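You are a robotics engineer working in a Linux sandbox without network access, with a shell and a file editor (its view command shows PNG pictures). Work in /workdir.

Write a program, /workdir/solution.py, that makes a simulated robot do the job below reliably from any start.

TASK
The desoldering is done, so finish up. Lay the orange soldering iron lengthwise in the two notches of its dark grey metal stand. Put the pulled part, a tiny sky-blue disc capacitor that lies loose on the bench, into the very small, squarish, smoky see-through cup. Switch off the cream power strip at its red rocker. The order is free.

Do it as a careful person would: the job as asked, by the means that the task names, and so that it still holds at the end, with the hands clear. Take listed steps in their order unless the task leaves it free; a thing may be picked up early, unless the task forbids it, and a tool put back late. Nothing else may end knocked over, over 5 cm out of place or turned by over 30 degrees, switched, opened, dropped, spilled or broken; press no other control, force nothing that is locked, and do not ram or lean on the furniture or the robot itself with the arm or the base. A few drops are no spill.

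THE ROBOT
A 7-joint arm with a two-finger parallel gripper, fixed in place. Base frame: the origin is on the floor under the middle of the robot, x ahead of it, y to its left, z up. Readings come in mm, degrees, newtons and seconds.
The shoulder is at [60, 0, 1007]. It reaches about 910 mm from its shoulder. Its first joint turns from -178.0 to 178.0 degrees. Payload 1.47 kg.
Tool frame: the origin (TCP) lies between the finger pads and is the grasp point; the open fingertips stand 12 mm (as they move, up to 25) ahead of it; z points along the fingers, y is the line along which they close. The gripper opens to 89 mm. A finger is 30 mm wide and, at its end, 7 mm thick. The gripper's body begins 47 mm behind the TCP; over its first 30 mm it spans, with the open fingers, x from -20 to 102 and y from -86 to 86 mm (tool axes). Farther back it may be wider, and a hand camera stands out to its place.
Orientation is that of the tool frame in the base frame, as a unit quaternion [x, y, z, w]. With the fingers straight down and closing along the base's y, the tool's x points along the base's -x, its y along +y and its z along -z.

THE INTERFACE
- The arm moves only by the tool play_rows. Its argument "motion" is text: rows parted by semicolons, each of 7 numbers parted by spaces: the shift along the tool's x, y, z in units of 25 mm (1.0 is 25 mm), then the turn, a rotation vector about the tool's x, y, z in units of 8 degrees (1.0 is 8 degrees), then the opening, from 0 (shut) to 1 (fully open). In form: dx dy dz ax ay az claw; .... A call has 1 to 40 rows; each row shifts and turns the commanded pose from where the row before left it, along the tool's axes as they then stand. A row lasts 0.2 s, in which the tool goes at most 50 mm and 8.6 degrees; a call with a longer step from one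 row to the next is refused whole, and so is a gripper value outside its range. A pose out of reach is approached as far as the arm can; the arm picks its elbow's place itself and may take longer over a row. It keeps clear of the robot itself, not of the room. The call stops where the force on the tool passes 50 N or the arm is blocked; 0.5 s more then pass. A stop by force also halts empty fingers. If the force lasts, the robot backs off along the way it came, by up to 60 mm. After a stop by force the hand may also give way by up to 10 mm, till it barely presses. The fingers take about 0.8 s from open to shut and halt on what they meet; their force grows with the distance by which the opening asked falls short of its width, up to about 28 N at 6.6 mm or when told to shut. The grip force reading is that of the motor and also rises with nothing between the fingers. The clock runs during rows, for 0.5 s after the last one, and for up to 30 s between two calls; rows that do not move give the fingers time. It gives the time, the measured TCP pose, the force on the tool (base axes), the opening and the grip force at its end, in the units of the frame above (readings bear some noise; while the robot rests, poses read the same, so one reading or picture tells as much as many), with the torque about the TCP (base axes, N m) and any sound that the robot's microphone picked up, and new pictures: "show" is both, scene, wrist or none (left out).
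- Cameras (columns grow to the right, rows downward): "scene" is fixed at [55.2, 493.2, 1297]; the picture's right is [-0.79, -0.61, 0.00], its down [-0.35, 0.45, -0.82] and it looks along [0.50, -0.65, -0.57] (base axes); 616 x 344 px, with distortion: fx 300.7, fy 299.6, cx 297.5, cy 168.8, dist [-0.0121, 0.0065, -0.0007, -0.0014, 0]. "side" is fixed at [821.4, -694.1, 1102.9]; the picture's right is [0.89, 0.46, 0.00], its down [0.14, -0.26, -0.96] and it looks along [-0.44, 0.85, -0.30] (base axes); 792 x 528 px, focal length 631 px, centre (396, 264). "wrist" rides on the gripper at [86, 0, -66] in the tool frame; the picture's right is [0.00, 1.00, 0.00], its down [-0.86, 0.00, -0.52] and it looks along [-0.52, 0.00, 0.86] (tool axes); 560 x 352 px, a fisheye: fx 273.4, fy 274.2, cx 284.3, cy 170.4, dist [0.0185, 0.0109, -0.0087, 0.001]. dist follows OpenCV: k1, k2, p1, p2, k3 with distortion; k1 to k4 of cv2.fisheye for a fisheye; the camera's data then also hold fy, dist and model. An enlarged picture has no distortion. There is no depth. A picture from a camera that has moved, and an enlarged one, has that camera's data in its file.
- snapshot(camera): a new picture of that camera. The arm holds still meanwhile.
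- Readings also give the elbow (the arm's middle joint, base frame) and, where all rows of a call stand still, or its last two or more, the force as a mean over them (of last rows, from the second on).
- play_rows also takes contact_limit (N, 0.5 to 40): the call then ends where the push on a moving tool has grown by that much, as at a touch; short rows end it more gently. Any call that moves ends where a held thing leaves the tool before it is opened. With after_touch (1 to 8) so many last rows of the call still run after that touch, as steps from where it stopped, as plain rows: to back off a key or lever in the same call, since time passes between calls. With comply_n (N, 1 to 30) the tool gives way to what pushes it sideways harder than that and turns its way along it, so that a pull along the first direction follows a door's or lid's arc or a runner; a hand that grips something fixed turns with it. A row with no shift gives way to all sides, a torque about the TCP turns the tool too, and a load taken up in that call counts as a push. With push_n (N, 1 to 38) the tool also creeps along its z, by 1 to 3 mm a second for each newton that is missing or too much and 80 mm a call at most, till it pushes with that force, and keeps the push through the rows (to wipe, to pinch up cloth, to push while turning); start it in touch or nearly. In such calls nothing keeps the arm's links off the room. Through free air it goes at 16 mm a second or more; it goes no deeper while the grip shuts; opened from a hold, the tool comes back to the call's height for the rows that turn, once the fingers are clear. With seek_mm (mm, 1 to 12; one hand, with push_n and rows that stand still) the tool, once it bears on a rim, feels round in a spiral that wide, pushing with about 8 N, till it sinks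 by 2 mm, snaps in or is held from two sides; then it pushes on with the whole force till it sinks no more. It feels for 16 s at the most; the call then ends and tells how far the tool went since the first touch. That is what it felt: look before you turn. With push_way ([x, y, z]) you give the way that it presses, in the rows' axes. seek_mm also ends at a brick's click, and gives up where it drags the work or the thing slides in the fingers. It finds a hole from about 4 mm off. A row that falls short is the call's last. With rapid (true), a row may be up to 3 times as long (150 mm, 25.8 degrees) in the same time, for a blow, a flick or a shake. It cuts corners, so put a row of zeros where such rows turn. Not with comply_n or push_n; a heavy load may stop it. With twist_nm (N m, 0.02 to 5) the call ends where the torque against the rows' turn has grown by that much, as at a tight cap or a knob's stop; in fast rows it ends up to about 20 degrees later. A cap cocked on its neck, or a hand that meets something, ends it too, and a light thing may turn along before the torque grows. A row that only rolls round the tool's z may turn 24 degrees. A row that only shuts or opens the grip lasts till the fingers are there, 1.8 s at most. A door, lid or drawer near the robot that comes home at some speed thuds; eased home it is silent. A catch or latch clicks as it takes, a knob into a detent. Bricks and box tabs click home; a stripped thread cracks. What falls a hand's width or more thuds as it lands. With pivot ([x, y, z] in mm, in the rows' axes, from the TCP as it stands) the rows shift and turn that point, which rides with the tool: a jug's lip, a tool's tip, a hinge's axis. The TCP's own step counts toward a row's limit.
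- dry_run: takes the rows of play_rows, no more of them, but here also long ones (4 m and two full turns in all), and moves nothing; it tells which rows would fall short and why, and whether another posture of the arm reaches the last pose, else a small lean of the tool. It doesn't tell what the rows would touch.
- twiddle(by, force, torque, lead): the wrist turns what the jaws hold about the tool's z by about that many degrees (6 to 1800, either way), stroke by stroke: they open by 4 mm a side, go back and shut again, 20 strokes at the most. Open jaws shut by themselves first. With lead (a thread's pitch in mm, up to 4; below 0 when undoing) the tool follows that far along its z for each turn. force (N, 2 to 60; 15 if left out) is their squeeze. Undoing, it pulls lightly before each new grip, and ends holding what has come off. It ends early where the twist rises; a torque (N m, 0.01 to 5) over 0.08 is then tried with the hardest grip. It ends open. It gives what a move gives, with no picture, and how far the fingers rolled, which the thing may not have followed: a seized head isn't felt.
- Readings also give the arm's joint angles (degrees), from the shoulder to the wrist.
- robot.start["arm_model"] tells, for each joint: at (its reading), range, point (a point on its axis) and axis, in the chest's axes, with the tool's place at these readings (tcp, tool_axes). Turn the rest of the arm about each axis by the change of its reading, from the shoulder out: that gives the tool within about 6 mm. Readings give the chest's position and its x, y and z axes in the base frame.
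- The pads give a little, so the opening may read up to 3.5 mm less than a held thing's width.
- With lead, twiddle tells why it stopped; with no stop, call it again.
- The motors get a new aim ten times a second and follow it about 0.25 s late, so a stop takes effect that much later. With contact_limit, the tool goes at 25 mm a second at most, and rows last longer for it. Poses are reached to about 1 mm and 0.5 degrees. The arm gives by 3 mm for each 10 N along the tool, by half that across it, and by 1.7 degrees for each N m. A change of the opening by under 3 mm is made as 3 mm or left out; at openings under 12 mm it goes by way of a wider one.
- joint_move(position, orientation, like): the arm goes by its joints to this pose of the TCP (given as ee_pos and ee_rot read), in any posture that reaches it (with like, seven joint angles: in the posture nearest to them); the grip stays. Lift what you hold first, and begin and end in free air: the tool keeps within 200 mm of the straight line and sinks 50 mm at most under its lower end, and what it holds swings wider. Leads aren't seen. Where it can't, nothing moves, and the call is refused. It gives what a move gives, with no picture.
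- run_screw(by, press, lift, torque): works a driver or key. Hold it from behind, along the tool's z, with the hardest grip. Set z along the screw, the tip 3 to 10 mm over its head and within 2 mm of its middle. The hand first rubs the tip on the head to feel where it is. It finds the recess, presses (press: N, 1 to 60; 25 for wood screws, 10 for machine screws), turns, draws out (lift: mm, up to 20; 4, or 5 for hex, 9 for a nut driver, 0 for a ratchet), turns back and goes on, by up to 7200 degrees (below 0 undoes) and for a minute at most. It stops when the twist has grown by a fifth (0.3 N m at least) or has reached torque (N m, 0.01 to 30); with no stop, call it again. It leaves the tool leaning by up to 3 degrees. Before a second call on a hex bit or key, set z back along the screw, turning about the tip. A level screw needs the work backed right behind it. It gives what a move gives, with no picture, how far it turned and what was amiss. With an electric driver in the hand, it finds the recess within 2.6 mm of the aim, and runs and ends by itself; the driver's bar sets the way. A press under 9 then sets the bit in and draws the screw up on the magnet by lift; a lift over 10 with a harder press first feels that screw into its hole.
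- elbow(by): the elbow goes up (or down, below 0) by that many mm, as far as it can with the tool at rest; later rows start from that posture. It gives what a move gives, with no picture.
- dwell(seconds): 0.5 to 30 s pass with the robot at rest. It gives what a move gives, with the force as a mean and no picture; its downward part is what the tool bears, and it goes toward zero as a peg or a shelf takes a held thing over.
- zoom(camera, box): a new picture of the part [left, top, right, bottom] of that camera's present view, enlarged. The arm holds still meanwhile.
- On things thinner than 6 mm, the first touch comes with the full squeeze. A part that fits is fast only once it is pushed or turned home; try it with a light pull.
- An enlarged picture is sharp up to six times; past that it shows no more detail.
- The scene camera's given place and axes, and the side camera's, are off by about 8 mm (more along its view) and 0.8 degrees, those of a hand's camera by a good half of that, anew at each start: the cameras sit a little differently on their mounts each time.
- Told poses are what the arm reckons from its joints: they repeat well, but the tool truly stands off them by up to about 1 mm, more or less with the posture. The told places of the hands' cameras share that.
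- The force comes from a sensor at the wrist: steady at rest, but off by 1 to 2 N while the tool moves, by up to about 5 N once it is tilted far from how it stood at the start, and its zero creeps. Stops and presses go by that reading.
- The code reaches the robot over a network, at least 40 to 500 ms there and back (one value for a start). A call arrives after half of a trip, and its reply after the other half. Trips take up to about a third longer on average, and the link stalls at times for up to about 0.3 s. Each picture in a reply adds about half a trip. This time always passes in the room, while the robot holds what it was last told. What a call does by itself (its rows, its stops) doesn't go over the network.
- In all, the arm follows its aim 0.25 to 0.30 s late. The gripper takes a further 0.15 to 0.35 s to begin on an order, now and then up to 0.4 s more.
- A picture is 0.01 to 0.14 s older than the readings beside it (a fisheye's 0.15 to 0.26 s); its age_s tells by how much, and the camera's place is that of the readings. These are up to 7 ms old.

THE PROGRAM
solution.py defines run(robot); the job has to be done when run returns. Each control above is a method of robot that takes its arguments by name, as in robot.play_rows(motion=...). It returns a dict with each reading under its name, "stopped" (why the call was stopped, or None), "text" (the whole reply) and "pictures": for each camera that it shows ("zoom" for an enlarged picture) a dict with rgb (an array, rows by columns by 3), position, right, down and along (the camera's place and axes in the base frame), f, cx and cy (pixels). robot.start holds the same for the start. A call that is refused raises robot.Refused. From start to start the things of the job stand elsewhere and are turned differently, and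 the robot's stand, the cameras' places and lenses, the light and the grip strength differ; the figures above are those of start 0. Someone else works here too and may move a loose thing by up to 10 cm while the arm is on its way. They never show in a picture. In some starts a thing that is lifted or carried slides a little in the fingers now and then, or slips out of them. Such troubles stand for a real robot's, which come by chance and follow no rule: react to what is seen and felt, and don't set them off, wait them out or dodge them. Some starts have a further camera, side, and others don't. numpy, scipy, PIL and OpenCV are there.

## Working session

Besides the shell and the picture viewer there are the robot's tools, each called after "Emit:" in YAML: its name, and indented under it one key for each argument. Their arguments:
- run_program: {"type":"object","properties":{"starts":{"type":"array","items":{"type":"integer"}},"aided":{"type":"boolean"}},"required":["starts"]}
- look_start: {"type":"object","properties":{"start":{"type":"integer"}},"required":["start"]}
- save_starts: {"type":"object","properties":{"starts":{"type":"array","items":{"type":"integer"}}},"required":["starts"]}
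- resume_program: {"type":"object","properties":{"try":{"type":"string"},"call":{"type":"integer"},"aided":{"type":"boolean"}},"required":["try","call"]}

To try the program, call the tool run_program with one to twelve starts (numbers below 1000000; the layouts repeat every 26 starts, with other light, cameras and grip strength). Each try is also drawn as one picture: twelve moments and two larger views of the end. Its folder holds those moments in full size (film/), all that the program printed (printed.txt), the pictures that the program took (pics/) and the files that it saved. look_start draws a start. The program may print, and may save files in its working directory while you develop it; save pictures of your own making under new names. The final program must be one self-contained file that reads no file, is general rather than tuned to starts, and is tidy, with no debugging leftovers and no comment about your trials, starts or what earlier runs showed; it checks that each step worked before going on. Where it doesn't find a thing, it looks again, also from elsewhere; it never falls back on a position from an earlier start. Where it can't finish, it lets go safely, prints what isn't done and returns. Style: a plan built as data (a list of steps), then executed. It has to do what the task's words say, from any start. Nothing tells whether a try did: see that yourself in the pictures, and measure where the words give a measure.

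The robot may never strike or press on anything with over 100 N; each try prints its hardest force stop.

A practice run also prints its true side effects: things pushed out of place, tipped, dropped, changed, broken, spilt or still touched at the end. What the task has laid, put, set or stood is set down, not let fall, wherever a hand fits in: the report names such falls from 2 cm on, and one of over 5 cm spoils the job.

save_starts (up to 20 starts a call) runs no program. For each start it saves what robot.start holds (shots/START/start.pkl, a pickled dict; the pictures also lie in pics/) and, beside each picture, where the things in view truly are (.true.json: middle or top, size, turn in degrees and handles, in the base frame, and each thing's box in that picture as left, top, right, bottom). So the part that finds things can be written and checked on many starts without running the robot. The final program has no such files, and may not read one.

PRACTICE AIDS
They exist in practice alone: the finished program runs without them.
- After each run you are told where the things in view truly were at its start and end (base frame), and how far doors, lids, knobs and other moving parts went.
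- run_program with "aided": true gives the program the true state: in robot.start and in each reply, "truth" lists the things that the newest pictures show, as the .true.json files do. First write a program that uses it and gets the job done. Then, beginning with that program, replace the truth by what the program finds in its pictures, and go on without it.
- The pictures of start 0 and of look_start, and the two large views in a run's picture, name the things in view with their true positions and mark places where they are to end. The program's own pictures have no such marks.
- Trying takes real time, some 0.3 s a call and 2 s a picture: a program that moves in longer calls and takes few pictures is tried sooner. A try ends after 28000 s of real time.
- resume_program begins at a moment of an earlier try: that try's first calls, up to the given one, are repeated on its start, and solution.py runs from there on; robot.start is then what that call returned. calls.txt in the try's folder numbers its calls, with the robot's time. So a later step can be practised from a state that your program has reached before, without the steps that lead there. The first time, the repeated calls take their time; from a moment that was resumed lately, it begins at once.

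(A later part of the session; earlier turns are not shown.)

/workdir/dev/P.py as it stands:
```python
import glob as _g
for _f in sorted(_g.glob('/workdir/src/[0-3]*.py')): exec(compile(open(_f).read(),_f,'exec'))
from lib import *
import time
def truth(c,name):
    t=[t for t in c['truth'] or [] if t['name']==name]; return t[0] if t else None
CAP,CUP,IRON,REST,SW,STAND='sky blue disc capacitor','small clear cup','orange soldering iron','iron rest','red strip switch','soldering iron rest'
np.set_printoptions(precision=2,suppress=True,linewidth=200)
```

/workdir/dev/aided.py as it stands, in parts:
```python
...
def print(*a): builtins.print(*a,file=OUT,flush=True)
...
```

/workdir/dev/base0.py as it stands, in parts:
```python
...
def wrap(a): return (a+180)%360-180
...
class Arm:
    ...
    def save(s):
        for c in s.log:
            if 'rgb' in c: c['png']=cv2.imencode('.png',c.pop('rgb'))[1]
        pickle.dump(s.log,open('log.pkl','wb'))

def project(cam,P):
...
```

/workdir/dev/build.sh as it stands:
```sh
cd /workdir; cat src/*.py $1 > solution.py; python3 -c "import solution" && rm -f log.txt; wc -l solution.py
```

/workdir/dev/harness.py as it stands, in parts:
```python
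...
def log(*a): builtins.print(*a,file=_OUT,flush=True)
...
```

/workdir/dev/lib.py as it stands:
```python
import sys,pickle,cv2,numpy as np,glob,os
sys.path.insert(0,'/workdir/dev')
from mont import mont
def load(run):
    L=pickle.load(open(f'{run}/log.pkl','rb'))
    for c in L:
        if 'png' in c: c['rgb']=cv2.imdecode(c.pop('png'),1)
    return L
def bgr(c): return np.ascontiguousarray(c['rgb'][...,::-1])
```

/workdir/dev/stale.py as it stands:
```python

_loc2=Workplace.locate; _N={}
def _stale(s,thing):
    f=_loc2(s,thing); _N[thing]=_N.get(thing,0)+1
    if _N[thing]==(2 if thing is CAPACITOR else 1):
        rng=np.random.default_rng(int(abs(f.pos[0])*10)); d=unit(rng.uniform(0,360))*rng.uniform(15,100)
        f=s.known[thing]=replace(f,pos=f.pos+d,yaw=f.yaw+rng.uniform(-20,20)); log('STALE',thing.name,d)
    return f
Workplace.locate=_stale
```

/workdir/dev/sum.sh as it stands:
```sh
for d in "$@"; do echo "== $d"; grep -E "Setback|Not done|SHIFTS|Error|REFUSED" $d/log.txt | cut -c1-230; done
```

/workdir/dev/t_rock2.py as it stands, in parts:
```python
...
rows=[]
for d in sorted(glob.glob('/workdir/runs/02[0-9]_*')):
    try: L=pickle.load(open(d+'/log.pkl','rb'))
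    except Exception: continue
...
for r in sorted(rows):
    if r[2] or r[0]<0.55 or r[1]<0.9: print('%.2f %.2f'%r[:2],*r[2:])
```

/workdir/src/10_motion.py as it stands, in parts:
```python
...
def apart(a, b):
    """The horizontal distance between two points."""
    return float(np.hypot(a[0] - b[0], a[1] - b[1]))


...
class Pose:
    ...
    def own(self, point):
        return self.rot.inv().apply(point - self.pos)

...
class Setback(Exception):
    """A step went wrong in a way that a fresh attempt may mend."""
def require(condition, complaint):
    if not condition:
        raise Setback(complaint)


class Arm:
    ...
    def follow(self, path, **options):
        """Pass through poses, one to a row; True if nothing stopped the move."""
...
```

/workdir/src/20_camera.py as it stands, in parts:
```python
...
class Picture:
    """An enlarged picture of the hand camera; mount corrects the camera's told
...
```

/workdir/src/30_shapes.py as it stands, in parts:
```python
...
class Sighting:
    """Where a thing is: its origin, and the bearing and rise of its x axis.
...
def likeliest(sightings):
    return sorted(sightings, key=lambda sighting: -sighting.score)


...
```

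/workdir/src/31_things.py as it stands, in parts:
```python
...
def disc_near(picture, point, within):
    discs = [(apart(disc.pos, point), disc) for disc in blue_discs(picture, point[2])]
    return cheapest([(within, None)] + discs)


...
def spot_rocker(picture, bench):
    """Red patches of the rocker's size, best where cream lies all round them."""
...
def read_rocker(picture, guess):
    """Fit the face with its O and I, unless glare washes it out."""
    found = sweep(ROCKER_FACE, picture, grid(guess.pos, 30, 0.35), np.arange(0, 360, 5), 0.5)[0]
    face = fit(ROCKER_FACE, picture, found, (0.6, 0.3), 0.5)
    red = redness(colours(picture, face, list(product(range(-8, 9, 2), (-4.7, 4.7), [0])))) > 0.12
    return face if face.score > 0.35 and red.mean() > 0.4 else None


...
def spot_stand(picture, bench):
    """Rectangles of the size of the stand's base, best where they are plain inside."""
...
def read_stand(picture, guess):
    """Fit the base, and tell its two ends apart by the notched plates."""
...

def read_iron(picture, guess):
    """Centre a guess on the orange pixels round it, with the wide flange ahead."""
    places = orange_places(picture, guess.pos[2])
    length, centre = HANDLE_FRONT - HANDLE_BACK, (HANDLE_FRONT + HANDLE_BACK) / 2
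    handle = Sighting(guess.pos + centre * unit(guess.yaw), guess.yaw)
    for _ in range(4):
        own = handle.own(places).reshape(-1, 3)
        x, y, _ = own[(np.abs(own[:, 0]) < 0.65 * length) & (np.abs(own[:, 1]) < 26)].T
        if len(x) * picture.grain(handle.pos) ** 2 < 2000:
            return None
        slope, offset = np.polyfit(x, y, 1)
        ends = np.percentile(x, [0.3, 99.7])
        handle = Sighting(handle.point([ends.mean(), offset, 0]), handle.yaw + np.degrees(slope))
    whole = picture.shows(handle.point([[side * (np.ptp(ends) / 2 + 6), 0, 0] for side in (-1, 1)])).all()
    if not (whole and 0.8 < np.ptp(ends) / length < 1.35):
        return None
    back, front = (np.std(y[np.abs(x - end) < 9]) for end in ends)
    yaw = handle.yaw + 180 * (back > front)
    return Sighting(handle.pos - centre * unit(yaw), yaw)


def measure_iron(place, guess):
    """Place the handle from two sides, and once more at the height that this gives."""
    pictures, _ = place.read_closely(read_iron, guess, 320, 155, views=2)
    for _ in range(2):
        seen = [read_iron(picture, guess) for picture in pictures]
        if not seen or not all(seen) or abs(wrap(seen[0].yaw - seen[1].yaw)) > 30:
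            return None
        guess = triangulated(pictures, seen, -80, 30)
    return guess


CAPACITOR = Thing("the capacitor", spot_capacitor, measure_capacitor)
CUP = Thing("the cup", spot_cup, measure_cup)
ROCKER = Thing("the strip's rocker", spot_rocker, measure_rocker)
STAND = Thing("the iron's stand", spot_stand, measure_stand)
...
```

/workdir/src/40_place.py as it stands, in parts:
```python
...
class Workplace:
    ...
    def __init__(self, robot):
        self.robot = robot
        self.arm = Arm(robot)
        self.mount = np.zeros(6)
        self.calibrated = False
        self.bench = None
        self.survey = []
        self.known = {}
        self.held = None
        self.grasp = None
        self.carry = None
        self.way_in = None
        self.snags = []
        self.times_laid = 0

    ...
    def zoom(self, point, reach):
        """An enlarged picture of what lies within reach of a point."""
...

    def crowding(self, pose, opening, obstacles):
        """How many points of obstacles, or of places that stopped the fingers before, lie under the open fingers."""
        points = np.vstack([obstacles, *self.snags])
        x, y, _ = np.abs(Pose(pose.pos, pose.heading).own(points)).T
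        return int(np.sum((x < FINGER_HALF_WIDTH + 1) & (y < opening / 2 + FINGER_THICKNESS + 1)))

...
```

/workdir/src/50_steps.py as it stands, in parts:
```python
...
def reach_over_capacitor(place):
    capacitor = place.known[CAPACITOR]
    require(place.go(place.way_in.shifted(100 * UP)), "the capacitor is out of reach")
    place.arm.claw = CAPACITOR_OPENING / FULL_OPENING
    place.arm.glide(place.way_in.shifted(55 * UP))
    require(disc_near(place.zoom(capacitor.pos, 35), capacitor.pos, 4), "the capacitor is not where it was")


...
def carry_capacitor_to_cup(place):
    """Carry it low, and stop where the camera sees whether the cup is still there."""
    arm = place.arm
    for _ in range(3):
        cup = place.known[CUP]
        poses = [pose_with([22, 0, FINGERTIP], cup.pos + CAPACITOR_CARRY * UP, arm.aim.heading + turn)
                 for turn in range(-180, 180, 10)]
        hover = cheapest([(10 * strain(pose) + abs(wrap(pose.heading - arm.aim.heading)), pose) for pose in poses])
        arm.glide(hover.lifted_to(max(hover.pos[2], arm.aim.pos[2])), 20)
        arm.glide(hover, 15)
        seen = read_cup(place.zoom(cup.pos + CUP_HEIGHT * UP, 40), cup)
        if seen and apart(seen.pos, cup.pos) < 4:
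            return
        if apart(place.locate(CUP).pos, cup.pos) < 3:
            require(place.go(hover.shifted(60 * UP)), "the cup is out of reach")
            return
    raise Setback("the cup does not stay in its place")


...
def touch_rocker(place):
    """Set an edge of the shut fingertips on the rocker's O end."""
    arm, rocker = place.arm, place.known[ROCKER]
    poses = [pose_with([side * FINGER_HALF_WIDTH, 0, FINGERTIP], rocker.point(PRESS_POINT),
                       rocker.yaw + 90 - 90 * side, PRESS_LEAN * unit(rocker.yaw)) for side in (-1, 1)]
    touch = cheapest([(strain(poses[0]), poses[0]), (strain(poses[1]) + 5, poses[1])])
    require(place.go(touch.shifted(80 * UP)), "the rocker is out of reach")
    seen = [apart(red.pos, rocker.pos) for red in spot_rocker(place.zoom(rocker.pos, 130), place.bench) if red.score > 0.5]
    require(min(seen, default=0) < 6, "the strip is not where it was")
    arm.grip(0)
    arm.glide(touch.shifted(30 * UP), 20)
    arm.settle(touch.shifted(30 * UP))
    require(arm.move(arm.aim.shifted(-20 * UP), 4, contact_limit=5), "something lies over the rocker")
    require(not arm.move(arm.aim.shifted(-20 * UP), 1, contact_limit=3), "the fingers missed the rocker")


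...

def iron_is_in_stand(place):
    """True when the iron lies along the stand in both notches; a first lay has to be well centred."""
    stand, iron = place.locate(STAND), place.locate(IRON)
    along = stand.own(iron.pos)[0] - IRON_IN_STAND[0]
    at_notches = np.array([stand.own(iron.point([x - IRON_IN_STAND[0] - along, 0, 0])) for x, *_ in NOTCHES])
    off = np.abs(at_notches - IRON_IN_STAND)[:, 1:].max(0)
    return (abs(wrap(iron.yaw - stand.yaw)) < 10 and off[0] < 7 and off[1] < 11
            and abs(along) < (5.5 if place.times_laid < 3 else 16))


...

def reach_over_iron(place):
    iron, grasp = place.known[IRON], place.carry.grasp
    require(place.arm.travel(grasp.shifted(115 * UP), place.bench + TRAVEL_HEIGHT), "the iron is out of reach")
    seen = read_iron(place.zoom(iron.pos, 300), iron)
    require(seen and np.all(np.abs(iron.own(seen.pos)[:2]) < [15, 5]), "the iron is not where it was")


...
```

View /tmp/show.png

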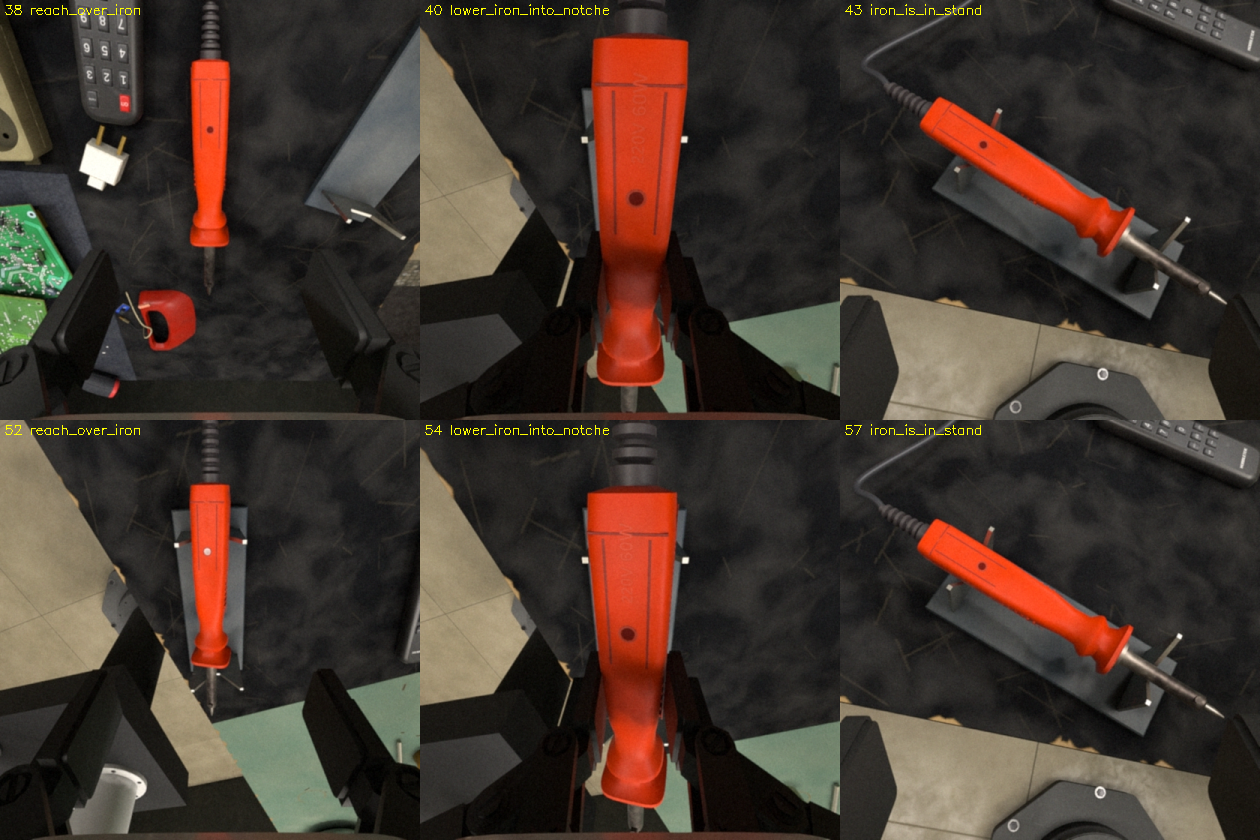

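```bash
cd /workdir/dev; cat > t_dir.py <<'E'
from P import *
import pickle,glob,inspect,re
src=open('/workdir/src/31_things.py').read()
f=src[src.index('def read_iron'):src.index('def measure_iron')]
f=f.replace("def read_iron","def rd").replace("    yaw = handle.yaw + 180","    return x,y,ends,back,front\n    yaw = handle.yaw + 180")
exec(f)
rows=[]
for d in sorted(glob.glob('/workdir/runs/02[0-9]_*')):
    try: L=pickle.load(open(d+'/log.pkl','rb'))
    except Exception: continue
    for i,c in enumerate(L):
        t=truth(c,IRON)
        if c['tag'] not in('iron_is_in_stand','reach_over_iron') or not t: continue
        c['rgb']=cv2.imdecode(c['png'],1); p=Picture(c,c['mount'])
        T=Sighting(np.array(t['centre'],float),t['yaw']+180)
        if c['tag']=='iron_is_in_stand' and np.linalg.norm(p.project(T.pos)-p.middle)>80: del c['rgb']; continue
        r=rd(p,T); del c['rgb']
        if r is None: rows.append((0,0,d[-11:],i,c['tag'][:8],t['tilt'])); continue
        x,y,ends,back,front=r
        u=(x-ends[0])/np.ptp(ends)
        w=lambda a,b: np.std(y[(u>a)&(u<b)])
        m2=np.log(w(.94,1.05)/w(.68,.78))-np.log(w(-.05,.06)/w(.22,.32))
        rows.append((np.log(front/back),m2,d[-11:],i,c['tag'][:8],t['tilt']))
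print(len(rows))
for r in sorted(rows)[:14]: print('%.2f %.2f'%r[:2],*r[2:])
print()
for r in sorted(rows,key=lambda r:r[1])[:10]: print('%.2f %.2f'%r[:2],*r[2:])
print()
for r in sorted(r for r in rows if r[4]=='iron_is_')[:10]: print('%.2f %.2f'%r[:2],*r[2:])
E
python3 t_dir.py
```

```text
407
0.11 0.30 /020_start5 57 reach_ov 24
0.24 0.57 /020_start8 89 iron_is_ 90
0.25 0.54 /020_start4 58 iron_is_ 1
0.26 0.55 024_start21 77 iron_is_ 9
0.26 0.55 024_start21 68 iron_is_ 9
0.26 0.49 027_start29 52 reach_ov 13
0.26 0.57 /020_start8 75 iron_is_ 90
0.26 0.55 024_start21 47 iron_is_ 9
0.26 0.54 024_start21 71 iron_is_ 9
0.26 0.58 /020_start4 46 iron_is_ 1
0.26 0.56 021_start11 63 iron_is_ 2
0.26 0.55 024_start21 74 iron_is_ 9
0.26 0.65 021_start10 39 iron_is_ 12
0.27 0.61 /020_start8 77 iron_is_ 90

0.11 0.30 /020_start5 57 reach_ov 24
0.28 0.30 026_start33 58 reach_ov 0
0.36 0.40 027_start29 38 reach_ov 3
0.37 0.40 /020_start5 41 reach_ov 3
0.36 0.40 026_start36 74 reach_ov 4
0.31 0.40 /020_start5 49 reach_ov 13
0.38 0.41 /021_start2 40 reach_ov 3
0.37 0.41 021_start10 35 reach_ov 4
0.37 0.42 024_start24 36 reach_ov 2
0.37 0.42 /020_start3 41 reach_ov 3

0.24 0.57 /020_start8 89 iron_is_ 90
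0.25 0.54 /020_start4 58 iron_is_ 1
0.26 0.55 024_start21 77 iron_is_ 9
0.26 0.55 024_start21 68 iron_is_ 9
0.26 0.57 /020_start8 75 iron_is_ 90
0.26 0.55 024_start21 47 iron_is_ 9
0.26 0.54 024_start21 71 iron_is_ 9
0.26 0.58 /020_start4 46 iron_is_ 1
0.26 0.56 021_start11 63 iron_is_ 2
0.26 0.55 024_start21 74 iron_is_ 9
```

```bash
cd /workdir; python3 - <<'E'
def sub(f,a,b):
    s=open(f).read(); assert s.count(a)==1,(f,a,s.count(a)); open(f,'w').write(s.replace(a,b))
f='src/31_things.py'
sub(f,"red.mean() > 0.4","red.mean() > 0.58")
sub(f,"""    back, front = (np.std(y[np.abs(x - end) < 9]) for end in ends)
""","""    back, front = (np.std(y[np.abs(x - end) < 9]) / np.std(y[np.abs(x - 0.46 * end) < 8]) for end in ends)
""")
sub(f,"with the wide flange ahead.","with the flaring end ahead.")
f='src/40_place.py'
sub(f,"        self.snags = []\n","        self.doubts = []\n        self.snags = []\n")
sub(f,"    def crowding(self",'''    def confirm(self, thing, seen_there):
        """Have a thing found afresh if a last glance misses it, unless that was done for this very place."""
        pos = self.known[thing].pos
        if not seen_there and all(apart(pos, doubt) > 4 for doubt in self.doubts):
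            self.doubts.append(pos)
            raise Setback(f"{thing.name} is not where it was")

    def crowding(self''')
f='src/50_steps.py'
sub(f,"""    require(disc_near(place.zoom(capacitor.pos, 35), capacitor.pos, 4), "the capacitor is not where it was")""","""    place.confirm(CAPACITOR, disc_near(place.zoom(capacitor.pos, 35), capacitor.pos, 4))""")
sub(f,"""    seen = [apart(red.pos, rocker.pos) for red in spot_rocker(place.zoom(rocker.pos, 130), place.bench) if red.score > 0.5]
    require(min(seen, default=0) < 6, "the strip is not where it was")
""","""    reds = spot_rocker(place.zoom(rocker.pos, 130), place.bench)
    place.confirm(ROCKER, any(apart(red.pos, rocker.pos) < 6 for red in reds))
""")
sub(f,"""    require(seen and np.all(np.abs(iron.own(seen.pos)[:2]) < [15, 5]), "the iron is not where it was")""","""    place.confirm(IRON, seen and np.all(np.abs(iron.own(seen.pos)[:2]) < [15, 5]))""")
sub(f,"""    arm = place.arm
    require(arm.follow(place.carry.path), arm.stopped or "the arm fell short of a pose")
    picture = place.zoom(place.known[STAND].pos, 300)
    guesses = [place.known[STAND]] + likeliest(spot_stand(picture, place.bench))
    stand = next(filter(None, (read_stand(picture, guess) for guess in guesses)), None)
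    require(stand and abs(wrap(stand.yaw - guesses[0].yaw)) < 45, "the stand is not where it was")
    if apart(stand.pos, guesses[0].pos) > 4 or abs(wrap(stand.yaw - guesses[0].yaw)) > 2:
        place.known[STAND] = stand
""","""    arm, stand = place.arm, place.known[STAND]
    require(arm.follow(place.carry.path), arm.stopped or "the arm fell short of a pose")
    picture = place.zoom(stand.pos, 300)
    guesses = [stand] + likeliest(spot_stand(picture, place.bench))
    seen = next(filter(None, (read_stand(picture, guess) for guess in guesses)), None)
    place.confirm(STAND, seen and abs(wrap(seen.yaw - stand.yaw)) < 45)
    if seen and (apart(seen.pos, stand.pos) > 4 or 2 < abs(wrap(seen.yaw - stand.yaw)) < 45):
        place.known[STAND] = seen
""")
E
sed -n '/^def carry_iron_to_stand/,/^def iron_ahead/p' src/50_steps.py
```

```text
def carry_iron_to_stand(place):
    """Stop beside the stand, and see where it is now."""
    arm, stand = place.arm, place.known[STAND]
    require(arm.follow(place.carry.path), arm.stopped or "the arm fell short of a pose")
    picture = place.zoom(stand.pos, 300)
    guesses = [stand] + likeliest(spot_stand(picture, place.bench))
    seen = next(filter(None, (read_stand(picture, guess) for guess in guesses)), None)
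    place.confirm(STAND, seen and abs(wrap(seen.yaw - stand.yaw)) < 45)
    if seen and (apart(seen.pos, stand.pos) > 4 or 2 < abs(wrap(seen.yaw - stand.yaw)) < 45):
        place.known[STAND] = seen


def iron_ahead(place):
```

```bash
cd /workdir; python3 - <<'E'
def sub(f,a,b):
    s=open(f).read(); assert s.count(a)==1,(f,a,s.count(a)); open(f,'w').write(s.replace(a,b))
f='src/50_steps.py'
sub(f,"""    guesses = [stand] + likeliest(spot_stand(picture, place.bench))
    seen = next(filter(None, (read_stand(picture, guess) for guess in guesses)), None)
    place.confirm(STAND, seen and abs(wrap(seen.yaw - stand.yaw)) < 45)
    if seen and (apart(seen.pos, stand.pos) > 4 or 2 < abs(wrap(seen.yaw - stand.yaw)) < 45):
""","""    readings = (read_stand(picture, guess) for guess in [stand] + likeliest(spot_stand(picture, place.bench)))
    seen = next((reading for reading in readings if reading and abs(wrap(reading.yaw - stand.yaw)) < 45), None)
    place.confirm(STAND, seen)
    if seen and (apart(seen.pos, stand.pos) > 4 or abs(wrap(seen.yaw - stand.yaw)) > 2):
""")
sub('dev/stale.py',"if _N[thing]==(2 if thing is CAPACITOR else 1):","if _N[thing]==1 and thing in (CUP,STAND):")
E
cd dev; python3 t_dir.py | head -6; cd ..; cat dev/harness.py dev/stale.py > dev/h2.py; sh dev/build.sh dev/h2.py
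```

```text
407
0.25 0.30 /020_start5 57 reach_ov 24
0.29 0.30 026_start33 58 reach_ov 0
0.40 0.40 /020_start5 41 reach_ov 3
0.41 0.40 027_start29 38 reach_ov 3
0.41 0.41 021_start10 35 reach_ov 4
1486 solution.py
```

Emit:
run_program:
  starts: [26,31,32,35,39]
  aided: true

```text
start 26: the program ran to its end; ended at 525 s after 361 calls; force stops 0; side effects: none; picture: runs/028_start26/film.png
truly, at the start (base frame, mm): orange soldering iron middle [625.0, 304.0, 736.0], turned -96.0 degrees; iron rest top [398.0, 84.0, 752.0], turned 6.0 degrees; sky blue disc capacitor middle [647.0, -67.0, 722.0], turned -96.0 degrees; small clear cup middle [485.0, -269.0, 730.0], turned -52.0 degrees; red strip switch middle [772.0, 90.0, 751.0], turned to 12.0 degrees (shut -12.0, open 12.0); steel parts dish middle [432.0, -501.0, 741.0], turned -96.0 degrees; blackened glass fuse middle [441.0, -512.0, 737.0], turned -66.0 degrees
truly, at the end (base frame, mm): orange soldering iron middle [398.0, 84.0, 768.0], turned -85.0 degrees; iron rest top [398.0, 84.0, 752.0], turned 6.0 degrees; sky blue disc capacitor middle [486.0, -273.0, 726.0], turned 171.0 degrees; small clear cup middle [485.0, -270.0, 730.0], turned -52.0 degrees; red strip switch middle [771.0, 90.0, 751.0], turned to -12.0 degrees (shut -12.0, open 12.0); black remote control middle [678.0, 153.0, 729.0], turned -14.0 degrees; soldering iron rest middle [396.0, 96.0, 753.0], turned 6.0 degrees; soldering iron cord middle [726.0, 5.0, 734.0]; black iron plug middle [782.0, 132.0, 743.0], turned -96.0 degrees
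truly, parts that move: red strip switch turns from -12 (shut) to 12 (open) degrees: 12 at the start, -12 to 12 on the way, -12 at the end; solder sucker release button slides from 0 (shut) to 3 (open) mm: -0 at the start, -0 to -0 on the way, -0 at the end; solder sucker plunger slides from 0 (shut) to 36 (open) mm: -0 at the start, -0 to -0 on the way, -0 at the end; multimeter dial turns from 0 (shut) to 180 (open) degrees: 0 at the start, 0 to 0 on the way, 0 at the end
Setback while trying to put the capacitor into the cup: the capacitor slipped out
Setback while trying to lay the iron in its stand: the iron's stand is not where it was
The capacitor is in the cup, the strip is off and the iron lies in its stand.

start 31: the program ran to its end; ended at 599 s after 440 calls; force stops 0; side effects: none; picture: runs/028_start31/film.png
truly, at the start (base frame, mm): orange soldering iron middle [585.0, 323.0, 736.0], turned -88.0 degrees; iron rest top [474.0, 397.0, 752.0], turned 152.0 degrees; sky blue disc capacitor middle [651.0, -54.0, 722.0], turned -93.0 degrees; small clear cup middle [450.0, -212.0, 730.0], turned -110.0 degrees; red strip switch middle [768.0, 109.0, 751.0], turned to 12.0 degrees (shut -12.0, open 12.0); soldering iron rest middle [469.0, 386.0, 753.0], turned 152.0 degrees; black remote control middle [671.0, 167.0, 729.0], turned -11.0 degrees; cut-off white plug middle [705.0, 285.0, 727.0], turned -121.0 degrees; black iron plug middle [776.0, 151.0, 743.0], turned -93.0 degrees
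truly, at the end (base frame, mm): orange soldering iron middle [474.0, 397.0, 769.0], turned 61.0 degrees; iron rest top [475.0, 397.0, 752.0], turned 151.0 degrees; sky blue disc capacitor middle [452.0, -214.0, 732.0], turned -77.0 degrees; small clear cup middle [450.0, -212.0, 730.0], turned -110.0 degrees; red strip switch middle [767.0, 109.0, 751.0], turned to -12.0 degrees (shut -12.0, open 12.0); black remote control middle [671.0, 167.0, 729.0], turned -11.0 degrees; cut-off white plug middle [705.0, 285.0, 727.0], turned -121.0 degrees; black iron plug middle [776.0, 151.0, 743.0], turned -93.0 degrees; soldering iron rest middle [469.0, 386.0, 753.0], turned 151.0 degrees; soldering iron cord middle [790.0, 310.0, 745.0]
truly, parts that move: red strip switch turns from -12 (shut) to 12 (open) degrees: 12 at the start, -12 to 12 on the way, -12 at the end; solder sucker release button slides from 0 (shut) to 3 (open) mm: -0 at the start, -0 to -0 on the way, -0 at the end; multimeter dial turns from 0 (shut) to 180 (open) degrees: 0 at the start, 0 to 0 on the way, 0 at the end; solder sucker plunger slides from 0 (shut) to 36 (open) mm: -0 at the start, -0 to -0 on the way, -0 at the end
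Setback while trying to put the capacitor into the cup: the capacitor slipped out
The capacitor is in the cup, the strip is off and the iron lies in its stand.

start 32: the program ran to its end; ended at 482 s after 313 calls; force stops 0; side effects: none; picture: runs/028_start32/film.png
truly, at the start (base frame, mm): orange soldering iron middle [418.0, 375.0, 737.0], turned -177.0 degrees; iron rest top [452.0, 152.0, 752.0], turned 13.0 degrees; sky blue disc capacitor middle [639.0, -57.0, 722.0], turned -87.0 degrees; small clear cup middle [471.0, -16.0, 730.0], turned -28.0 degrees; red strip switch middle [738.0, 118.0, 751.0], turned to 12.0 degrees (shut -12.0, open 12.0); soldering iron rest middle [449.0, 164.0, 753.0], turned 13.0 degrees
truly, at the end (base frame, mm): orange soldering iron middle [453.0, 153.0, 768.0], turned -77.0 degrees; iron rest top [452.0, 152.0, 752.0], turned 13.0 degrees; sky blue disc capacitor middle [472.0, -16.0, 727.0], turned -44.0 degrees; small clear cup middle [468.0, -17.0, 730.0], turned -29.0 degrees; red strip switch middle [736.0, 118.0, 751.0], turned to -12.0 degrees (shut -12.0, open 12.0); soldering iron cord middle [603.0, 179.0, 735.0]; black remote control middle [635.0, 164.0, 729.0], turned -5.0 degrees; soldering iron rest middle [449.0, 164.0, 753.0], turned 13.0 degrees; black iron plug middle [740.0, 160.0, 743.0], turned -87.0 degrees; cut-off white plug middle [660.0, 283.0, 727.0], turned -110.0 degrees
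truly, parts that move: red strip switch turns from -12 (shut) to 12 (open) degrees: 12 at the start, -12 to 12 on the way, -12 at the end; solder sucker release button slides from 0 (shut) to 3 (open) mm: -0 at the start, -0 to -0 on the way, -0 at the end; multimeter dial turns from 0 (shut) to 180 (open) degrees: 0 at the start, 0 to 0 on the way, 0 at the end; solder sucker plunger slides from 0 (shut) to 36 (open) mm: -0 at the start, -0 to -0 on the way, -0 at the end
Setback while trying to lay the iron in its stand: the iron's stand is not where it was
The capacitor is in the cup, the strip is off and the iron lies in its stand.

start 35: the program ran to its end; ended at 608 s after 379 calls; force stops 0; side effects: none; picture: runs/028_start35/film.png
truly, at the start (base frame, mm): orange soldering iron middle [430.0, 539.0, 736.0], turned 5.0 degrees; iron rest top [344.0, 215.0, 752.0], turned -12.0 degrees; sky blue disc capacitor middle [548.0, 59.0, 722.0], turned -91.0 degrees; small clear cup middle [567.0, 123.0, 730.0], turned -82.0 degrees; red strip switch middle [659.0, 227.0, 751.0], turned to 12.0 degrees (shut -12.0, open 12.0); small flux brush middle [533.0, -75.0, 724.0], turned -89.0 degrees; flux tin lid middle [587.0, -75.0, 739.0], turned -91.0 degrees; tin of flux paste middle [587.0, -75.0, 730.0], turned -91.0 degrees; soldering iron rest middle [346.0, 227.0, 753.0], turned -12.0 degrees; black remote control middle [559.0, 280.0, 729.0], turned -9.0 degrees; block battery middle [626.0, -186.0, 744.0], turned -81.0 degrees
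truly, at the end (base frame, mm): orange soldering iron middle [344.0, 216.0, 768.0], turned -102.0 degrees; iron rest top [344.0, 215.0, 752.0], turned -12.0 degrees; sky blue disc capacitor middle [565.0, 124.0, 726.0], turned 150.0 degrees; small clear cup middle [567.0, 123.0, 730.0], turned -82.0 degrees; red strip switch middle [658.0, 227.0, 751.0], turned to -12.0 degrees (shut -12.0, open 12.0); black remote control middle [559.0, 280.0, 729.0], turned -9.0 degrees; soldering iron rest middle [346.0, 227.0, 753.0], turned -12.0 degrees; black iron plug middle [664.0, 269.0, 743.0], turned -91.0 degrees; soldering iron cord middle [618.0, 136.0, 729.0]; cut-off white plug middle [588.0, 400.0, 727.0], turned -119.0 degrees
truly, parts that move: red strip switch turns from -12 (shut) to 12 (open) degrees: 12 at the start, -12 to 12 on the way, -12 at the end; solder sucker plunger slides from 0 (shut) to 36 (open) mm: -0 at the start, -0 to -0 on the way, -0 at the end; solder sucker release button slides from 0 (shut) to 3 (open) mm: -0 at the start, -0 to -0 on the way, -0 at the end; multimeter dial turns from 0 (shut) to 180 (open) degrees: 0 at the start, 0 to 0 on the way, 0 at the end; fume fan rotor turns from 0 (shut) to 360 (open) degrees: 0 at the start, 0 to 0 on the way, 0 at the end; fume fan switch turns from -12 (shut) to 12 (open) degrees: -12 at the start, -12 to -12 on the way, -12 at the end
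Setback while trying to put the capacitor into the cup: the held thing left the tool; the commanded pose is now the measured one
Setback while trying to lay the iron in its stand: the iron's stand is not where it was
The capacitor is in the cup, the strip is off and the iron lies in its stand.

start 39: the program ran to its end; ended at 471 s after 310 calls; force stops 0; side effects: none; picture: runs/028_start39/film.png
truly, at the start (base frame, mm): orange soldering iron middle [605.0, 368.0, 736.0], turned -94.0 degrees; iron rest top [427.0, 381.0, 752.0], turned -87.0 degrees; sky blue disc capacitor middle [641.0, -2.0, 722.0], turned -94.0 degrees; small clear cup middle [527.0, -3.0, 730.0], turned 166.0 degrees; red strip switch middle [760.0, 159.0, 751.0], turned to 12.0 degrees (shut -12.0, open 12.0); soldering iron rest middle [439.0, 382.0, 753.0], turned -87.0 degrees
truly, at the end (base frame, mm): orange soldering iron middle [428.0, 381.0, 768.0], turned -176.0 degrees; iron rest top [427.0, 381.0, 752.0], turned -87.0 degrees; sky blue disc capacitor middle [527.0, -2.0, 726.0], turned 141.0 degrees; small clear cup middle [527.0, -3.0, 730.0], turned 166.0 degrees; red strip switch middle [759.0, 159.0, 751.0], turned to -12.0 degrees (shut -12.0, open 12.0); soldering iron cord middle [578.0, 196.0, 738.0]; black remote control middle [629.0, 241.0, 729.0], turned -48.0 degrees; black iron plug middle [768.0, 201.0, 743.0], turned -94.0 degrees; cut-off white plug middle [699.0, 336.0, 727.0], turned -122.0 degrees; soldering iron rest middle [439.0, 382.0, 753.0], turned -87.0 degrees
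truly, parts that move: red strip switch turns from -12 (shut) to 12 (open) degrees: 12 at the start, -12 to 12 on the way, -12 at the end; solder sucker release button slides from 0 (shut) to 3 (open) mm: -0 at the start, -0 to -0 on the way, -0 at the end; multimeter dial turns from 0 (shut) to 180 (open) degrees: 0 at the start, 0 to 0 on the way, 0 at the end; solder sucker plunger slides from 0 (shut) to 36 (open) mm: -0 at the start, -0 to -0 on the way, -0 at the end
Setback while trying to lay the iron in its stand: the iron's stand is not where it was
The capacitor is in the cup, the strip is off and the iron lies in its stand.
```

```bash
cd /workdir; sh dev/sum.sh runs/028_* | grep -E "==|SHIFTS"; grep -h STALE runs/028_*/log.txt; for s in 26 31 35; do echo "## $s"; awk '/STEP pick_up_cap/{c++} c==1' runs/028_start$s/log.txt | awk '/PRINT/{exit} 1' | cut -c1-170 | tail -n +5; done; cd dev; python3 - <<'E'
import pickle,cv2,numpy as np
from PIL import Image
W=Image.new('RGB',(1260,840))
for k,s in enumerate((26,31,32,35,39)):
    L=pickle.load(open(f'/workdir/runs/028_start{s}/log.pkl','rb'))
    c=[c for c in L if c['tag']=='carry_iron_to_stand'][0]
    W.paste(Image.fromarray(cv2.imdecode(c['png'],1)).resize((420,420)),(k%3*420,k//3*420))
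    if s==39:
        W.paste(Image.fromarray(cv2.imdecode(L[-1]['png'],1)).resize((420,420)),(840,420))
        p=None
        for i,c in enumerate(L):
            for t in c['truth']:
                if 'remote' in t['name'] and (t['centre'],t['yaw'])!=p: p=(t['centre'],t['yaw']); print(i,c['tag'],p)
W.save('/tmp/show.png')
E
```

```text
== runs/028_start26
SHIFTS [] cap [ 1. -3. -4.] iron [-0.1 -0.7  0. ] -1.0 tilt 3 cuptilt 0 sw -12.0 pics 81 calls 361 t 524.4 cpu 24
== runs/028_start31
SHIFTS [('board', 62, 4), ('plate', 50, 34), ('window', 16, 14), ('wire', 56, 0), ('offcut', 56, 0), ('offcut', 17, 0), ('offcut', 12, 0)] cap [ 2. -2.  2.] iron [-0. -1.  1.] 0.0 tilt 14 cuptilt 0 sw -12.0 pics 97 calls 440 t 599
== runs/028_start32
SHIFTS [] cap [ 4.  1. -3.] iron [ 0.4 -1.4  0. ] 0.0 tilt 12 cuptilt 2 sw -12.0 pics 70 calls 313 t 481.2 cpu 23
== runs/028_start35
SHIFTS [] cap [-2.  1. -4.] iron [ 0.8 -0.3  0. ] 0.0 tilt 3 cuptilt 0 sw -12.0 pics 82 calls 379 t 608.0 cpu 24
== runs/028_start39
SHIFTS [('control', 41, 36)] cap [ 0.  1. -4.] iron [ 1.  -0.4 -0. ] 1.0 tilt 3 cuptilt 0 sw -12.0 pics 70 calls 310 t 470.6 cpu 23
STALE the cup [-19.2  24.4   0. ]
STALE the iron's stand [-40.3 -35.9   0. ]
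STALE the cup [ 45.  -37.4   0. ]
STALE the iron's stand [  6.6 -90.3   0. ]
STALE the cup [ -7.7 -45.8   0. ]
STALE the iron's stand [-22.7  20.2   0. ]
STALE the cup [38.6 -1.6  0. ]
STALE the iron's stand [ 15.7 -71.8   0. ]
STALE the cup [-48.9 -66.    0. ]
STALE the iron's stand [53.9 14.3  0. ]
## 26
  89 play_ 1 127.8 [646.7, -71.1, 745.1] F [-0.5, 0.1, -0.1] w 28.9 J [-8, 40, 2, 98, -1, 41, -84] 
  90 play_ 1 129.0 [647.0, -70.9, 745.2] F [-0.1, 0.2, 0.0] w 8.8 J [-8, 40, 2, 98, -1, 41, -84] 
  91 play_ 4 130.4 [646.8, -70.9, 787.1] F [-0.6, 0.4, -0.5] w 8.8 J [-8, 36, 2, 98, -1, 46, -84] 
STEP carry_capacitor_to_cup
  92 play_ 15 134.0 [460.6, -266.4, 785.9] F [-0.3, 0.2, -0.3] w 8.8 J [-32, 19, -2, 126, 2, 35, -113] 
  93 play_ 1 134.8 [460.6, -266.4, 785.7] F [-0.2, 0.0, -0.1] w 8.8 J [-32, 19, -2, 126, 2, 35, -113] 
  pic 22
  96 play_ 5 137.9 [460.0, -266.1, 888.1] F [-0.1, -0.2, -0.3] w 0.0 J [-31, 7, -2, 122, 1, 51, -112] ['heard: thud', 'stopped in row 5: the held thing left the tool; the
  97 joint 1 142.7 [456.1, -205.7, 890.5] F [0.0, -0.2, 0.0] w 0.0 J [-21, -6, 1, 143, -49, 35, 96] 
  98 play_ 1 143.5 [456.8, -205.1, 859.9] F [0.4, 0.0, 0.3] w 0.0 J [-22, -2, 1, 144, -56, 31, 102] 
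  pic 23
  101 play_ 2 146.0 [455.9, -205.0, 890.5] F [0.0, -0.1, -0.2] w 0.0 J [-21, -6, 1, 143, -49, 34, 96] 
  102 joint 1 149.7 [441.0, -275.6, 890.1] F [0.0, 0.2, 0.1] w 0.0 J [-23, -1, -19, 136, 37, 37, -51] 
  103 play_ 1 150.5 [440.8, -275.3, 860.5] F [-0.5, 0.0, -0.1] w 0.0 J [-23, 3, -19, 137, 43, 34, -56] 
  pic 24
  106 play_ 2 152.9 [440.6, -274.9, 890.9] F [0.1, 0.1, -0.2] w 0.0 J [-23, -1, -19, 136, 37, 37, -50] 
  107 joint 1 157.4 [453.6, -165.4, 890.9] F [0.2, -0.3, 0.1] w 0.0 J [-7, -2, 4, 142, -65, 54, 136] 
  108 play_ 2 158.4 [453.5, -164.9, 841.0] F [0.4, 0.0, 0.3] w 0.0 J [-7, 6, 3, 142, -71, 52, 146] 
  pic 25
  111 play_ 2 160.9 [453.0, -164.4, 889.7] F [0.2, -0.2, 0.0] w 0.0 J [-6, -2, 4, 142, -65, 55, 137] 
  112 joint 1 163.1 [445.8, -209.3, 970.4] F [0.3, -0.3, -0.1] w 0.0 J [-23, -20, 0, 146, -34, 34, 63] 
  pic 26
  115 play_ 4 166.3 [476.5, -230.5, 859.7] F [0.3, -0.2, 0.2] w 0.0 J [-29, 3, 6, 138, -56, 32, 101] 
  pic 27
LOCATED the cup [ 485.3 -269.8  720.6] yaw 38.2 rise 0.0 score 0.95 pics 5 ERR [0.  0.3 0.6] 90.2 0.0
  118 play_ 5 169.4 [481.4, -249.2, 860.0] F [-0.3, 0.4, 0.2] w 0.0 J [-38, 12, 8, 122, -3, 47, 49] 
  119 play_ 5 171.0 [481.0, -249.7, 787.3] F [0.1, -0.1, 0.2] w 0.0 J [-37, 20, 6, 124, -4, 36, 50] 
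  pic 28
STEP centre_capacitor_over_cup
  pic 29
## 31
  89 play_ 1 122.6 [651.1, -56.9, 745.1] F [-0.5, -0.3, -0.2] w 29.2 J [-7, 41, 2, 97, -2, 42, -89] 
  90 play_ 1 124.0 [650.3, -56.8, 745.4] F [-0.5, -0.2, -0.2] w 8.9 J [-7, 41, 2, 98, -2, 42, -88] 
  91 play_ 4 125.3 [650.0, -57.0, 787.0] F [-0.5, -0.4, -0.5] w 8.9 J [-8, 36, 2, 97, -2, 47, -89] 
STEP carry_capacitor_to_cup
  92 play_ 15 128.9 [491.7, -270.0, 786.8] F [-0.2, -0.2, -0.4] w 8.9 J [-31, 23, -1, 119, 1, 38, -117] 
  93 play_ 1 129.7 [491.8, -270.2, 786.6] F [-0.2, -0.4, -0.4] w 8.9 J [-31, 23, -1, 119, 1, 38, -117] 
  pic 22
  96 play_ 5 132.7 [491.0, -271.0, 890.0] F [-0.5, 0.1, -0.4] w 8.9 J [-31, 12, -1, 115, 0, 53, -116] 
  97 joint 1 137.5 [483.7, -211.0, 890.5] F [-0.2, 0.0, -0.4] w 8.9 J [-26, -1, 7, 138, -49, 34, 94] 
  98 play_ 1 138.3 [484.1, -210.6, 859.8] F [-0.2, -0.2, -0.6] w 8.9 J [-26, 3, 6, 138, -55, 32, 101] 
  pic 23
  101 play_ 2 140.7 [483.9, -210.1, 890.9] F [-0.2, 0.0, -0.5] w 8.9 J [-26, -1, 7, 138, -49, 34, 94] 
  102 joint 1 143.1 [503.7, -239.1, 891.2] F [-0.2, 0.2, -0.3] w 8.9 J [-29, 4, 2, 130, -11, 32, 10] 
  103 play_ 1 143.9 [503.7, -238.5, 865.0] F [-0.2, -0.1, -0.5] w 8.9 J [-29, 7, 2, 132, -13, 28, 12] 
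  pic 24
  106 play_ 2 146.3 [504.3, -238.3, 890.3] F [-0.3, -0.2, -0.5] w 8.9 J [-29, 4, 2, 130, -11, 32, 10] 
  107 joint 1 149.6 [462.2, -202.1, 890.7] F [-0.4, -0.2, -0.3] w 8.9 J [-18, -5, 1, 142, -55, 37, 136] 
  108 play_ 2 150.6 [463.6, -201.3, 854.4] F [0.1, -0.2, -0.7] w 8.9 J [-19, 1, 0, 142, -62, 34, 144] 
  pic 25
  111 play_ 2 152.9 [462.8, -201.7, 891.0] F [-0.4, -0.4, -0.1] w 8.9 J [-18, -5, 1, 142, -55, 37, 136] 
  112 joint 1 155.1 [474.0, -214.4, 970.1] F [-0.4, -0.2, -0.3] w 8.9 J [-20, -15, -3, 141, -36, 34, 65] 
  pic 26
  115 joint 1 158.5 [710.8, -270.8, 891.3] F [-0.2, 0.1, -0.7] w 8.9 J [-18, 35, -2, 91, -31, 32, 58] 
  116 play_ 1 159.4 [710.0, -272.6, 859.5] F [-0.5, -0.1, -1.0] w 8.9 J [-17, 38, -4, 91, -33, 29, 60] 
  pic 27
  119 play_ 2 161.7 [710.3, -272.1, 890.7] F [-0.2, 0.0, -0.8] w 8.9 J [-17, 35, -3, 91, -31, 32, 58] 
  120 joint 1 164.1 [705.2, -332.1, 890.5] F [-0.2, -0.4, -0.6] w 8.9 J [-31, 42, 1, 77, 23, 43, -17] 
  121 play_ 1 165.7 [705.4, -329.7, 861.8] F [-0.5, -0.3, 0.2] w 8.9 J [-31, 44, 1, 79, 23, 40, -18] 
  pic 28
  124 play_ 2 168.8 [705.2, -329.9, 890.6] F [-0.1, -0.1, -0.5] w 8.9 J [-31, 41, 1, 78, 22, 43, -16] 
  125 joint 1 171.8 [703.8, -230.6, 890.6] F [0.5, -0.3, -0.5] w 8.9 J [-11, 32, -2, 98, -69, 36, 93] 
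  126 play_ 2 173.0 [703.1, -230.6, 842.7] F [-0.4, -0.1, -0.3] w 8.9 J [-10, 37, -4, 98, -74, 34, 99] 
  pic 29
  129 play_ 2 175.6 [703.0, -230.6, 890.3] F [-0.2, -0.2, -0.4] w 0.0 J [-11, 32, -2, 98, -69, 36, 93] ['heard: thud', 'stopped in row 2: the held thing left the tool; th
  130 joint 1 177.5 [347.7, -72.0, 890.2] F [-0.5, -0.8, 0.1] w 0.0 J [5, -24, 1, 156, -35, 60, 124] 
  131 play_ 1 178.3 [349.5, -72.5, 860.8] F [-0.4, -0.3, -0.5] w 0.0 J [4, -19, 1, 157, -38, 55, 127] 
  pic 30
  134 play_ 6 181.4 [371.1, -90.6, 862.1] F [-0.5, -0.3, -0.6] w 0.0 J [5, -17, -9, 154, -34, 50, 83] 
  pic 31
  137 play_ 2 183.8 [370.2, -90.7, 891.2] F [-0.2, -0.1, 0.0] w 0.0 J [8, -21, -11, 152, -32, 56, 81] 
  138 joint 1 186.2 [334.1, -71.7, 890.3] F [-0.1, 0.0, -0.3] w 0.0 J [0, -24, 2, 155, -26, 62, 163] 
  139 play_ 1 186.9 [334.3, -72.3, 860.6] F [-0.6, 0.0, -0.1] w 0.0 J [-1, -20, 2, 157, -28, 56, 166] 
  pic 32
  142 play_ 4 189.7 [333.6, -72.1, 957.7] F [0.2, -0.4, -0.6] w 0.0 J [2, -30, 2, 148, -24, 74, 158] 
  143 joint 1 193.5 [436.0, -136.7, 1106.4] F [-0.2, -0.7, -0.5] w 0.0 J [-20, -39, 0, 140, 0, 48, 0] 
  pic 33
  146 joint 1 196.2 [445.9, 103.7, 1106.2] F [-0.4, -0.2, -0.4] w 0.0 J [15, -39, 0, 140, 0, 48, 0] 
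  pic 34
  149 joint 1 199.1 [316.7, 306.9, 1106.3] F [0.1, -0.2, -0.7] w 0.0 J [49, -39, 1, 140, 1, 48, -1] 
  pic 35
  152 joint 1 201.9 [94.1, 398.2, 1105.9] F [-0.4, -0.3, -0.4] w 0.0 J [83, -39, 2, 140, 1, 48, -1] 
  pic 36
  155 joint 1 207.9 [429.3, -177.4, 969.6] F [-0.3, -0.1, -0.4] w 0.0 J [-20, -27, 0, 151, -34, 35, 64] 
  pic 37
  158 play_ 4 211.0 [437.6, -172.9, 860.6] F [-0.1, -0.7, -0.7] w 0.0 J [-29, -7, 12, 150, -54, 30, 102] 
  pic 38
LOCATED the cup [ 449.4 -212.3  720.7] yaw 69.6 rise 0.0 score 0.93 pics 16 ERR [ 0.5 -0.5  0.7] 179.6 0.0
  161 play_ 5 213.9 [443.0, -191.3, 860.9] F [-0.4, -0.2, -0.4] w 0.0 J [-27, 1, 1, 135, 0, 44, 47] 
  162 play_ 5 215.5 [442.7, -191.6, 787.6] F [-0.2, -0.2, -0.1] w 0.0 J [-27, 11, 0, 138, -1, 32, 48] 
  pic 39
STEP centre_capacitor_over_cup
  pic 40
## 35
  93 play_ 1 145.5 [548.2, 54.9, 745.1] F [0.1, 0.0, 0.1] w 28.9 J [5, 26, 2, 124, -1, 31, -80] 
  94 play_ 1 147.1 [548.4, 55.1, 746.3] F [-0.6, -0.3, -0.3] w 8.9 J [5, 26, 2, 124, -1, 31, -80] 
  95 play_ 4 148.7 [548.5, 55.0, 787.3] F [-0.3, 0.6, -0.2] w 8.9 J [5, 20, 2, 123, -1, 37, -80] 
STEP carry_capacitor_to_cup
  96 play_ 4 150.2 [604.8, 99.5, 786.9] F [-0.5, 0.4, -0.1] w 8.9 J [8, 30, 3, 108, -2, 43, -75] 
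  97 play_ 1 151.2 [604.9, 99.7, 787.1] F [-0.4, 0.1, 0.0] w 8.9 J [8, 30, 3, 108, -2, 43, -75] 
  pic 22
  100 play_ 5 154.7 [605.1, 99.9, 891.0] F [-0.2, 0.2, -0.1] w 8.9 J [7, 20, 4, 103, -2, 57, -76] 
  101 joint 1 158.8 [572.3, 143.1, 890.5] F [-0.1, 0.6, 0.0] w 8.9 J [22, 8, 0, 126, -47, 35, 91] 
  102 play_ 1 159.8 [572.1, 143.5, 860.0] F [-0.4, 0.8, -0.2] w 8.9 J [22, 12, -1, 126, -51, 33, 96] 
  pic 23
  105 play_ 2 162.7 [571.6, 143.0, 891.0] F [-0.2, 0.5, 0.0] w 8.9 J [22, 9, 0, 126, -47, 36, 91] 
  REFUSED joint_move it found no way there; nothing moved
  107 play_ 17 167.0 [577.5, 52.5, 891.1] F [-0.3, 0.3, -0.2] w 8.9 J [-17, 8, 12, 130, 67, 41, -96] 
  108 play_ 2 168.2 [577.1, 51.9, 845.3] F [-0.3, 0.2, -0.2] w 8.9 J [-17, 14, 12, 129, 72, 38, -104] 
  pic 24
  111 play_ 2 171.0 [577.3, 51.6, 890.8] F [-0.3, 0.2, 0.2] w 8.9 J [-16, 8, 11, 130, 67, 41, -96] 
  REFUSED joint_move it found no way there; nothing moved
  113 play_ 13 174.6 [564.9, 166.0, 891.2] F [-0.2, 0.2, 0.3] w 8.9 J [26, 8, -1, 128, -58, 35, 70] 
  114 play_ 2 175.9 [564.3, 165.8, 852.3] F [-0.3, 0.5, 0.0] w 8.9 J [26, 13, -2, 128, -64, 32, 77] 
  pic 25
  117 play_ 4 179.1 [566.9, 133.5, 970.5] F [-0.3, 0.4, 0.5] w 8.9 J [21, -4, -2, 130, -35, 33, 63] 
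  pic 26
  120 joint 1 183.4 [624.0, 367.5, 891.4] F [-0.3, 0.5, -0.1] w 8.9 J [36, 29, 0, 100, -36, 30, 63] 
  121 play_ 1 185.2 [621.0, 368.2, 859.6] F [0.2, 0.3, -0.3] w 8.9 J [38, 32, -2, 100, -39, 27, 66] 
  pic 27
  124 play_ 2 188.1 [621.3, 368.1, 890.4] F [-0.5, 0.6, -0.1] w 8.9 J [37, 29, 0, 100, -36, 30, 63] 
  125 joint 1 191.6 [663.2, 307.2, 891.3] F [-0.5, 0.1, 0.0] w 8.9 J [22, 32, -2, 95, 50, 39, -56] 
  126 play_ 2 192.8 [662.9, 306.3, 851.6] F [-0.7, 0.3, -0.3] w 8.9 J [21, 35, 1, 96, 54, 35, -61] 
  pic 28
  129 play_ 2 195.6 [662.1, 306.3, 889.6] F [-0.3, -0.1, 0.0] w 8.9 J [21, 31, 0, 96, 50, 38, -57] 
  130 joint 1 199.5 [597.3, 389.7, 891.0] F [0.0, 0.3, 0.2] w 8.4 J [42, 28, -1, 102, -60, 33, 67] 
  131 play_ 2 200.7 [596.8, 390.3, 848.4] F [0.0, 0.5, -0.1] w 8.4 J [43, 32, -3, 102, -64, 30, 73] 
  pic 29
  134 play_ 2 203.5 [596.8, 390.2, 890.1] F [0.0, 0.6, 0.2] w 8.4 J [42, 28, -1, 103, -60, 33, 67] 
  135 joint 1 205.0 [633.2, 196.0, 891.6] F [-0.2, 0.1, -0.2] w 0.0 J [25, 20, -1, 110, -43, 37, 84] ['heard: thud', 'stopped: the held thing left the tool; the commanded
4 find_capacitor ([663.0, 218.0, 729.0], -12.0)
45 carry_iron_to_stand ([629.0, 241.0, 729.0], -48.0)
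```

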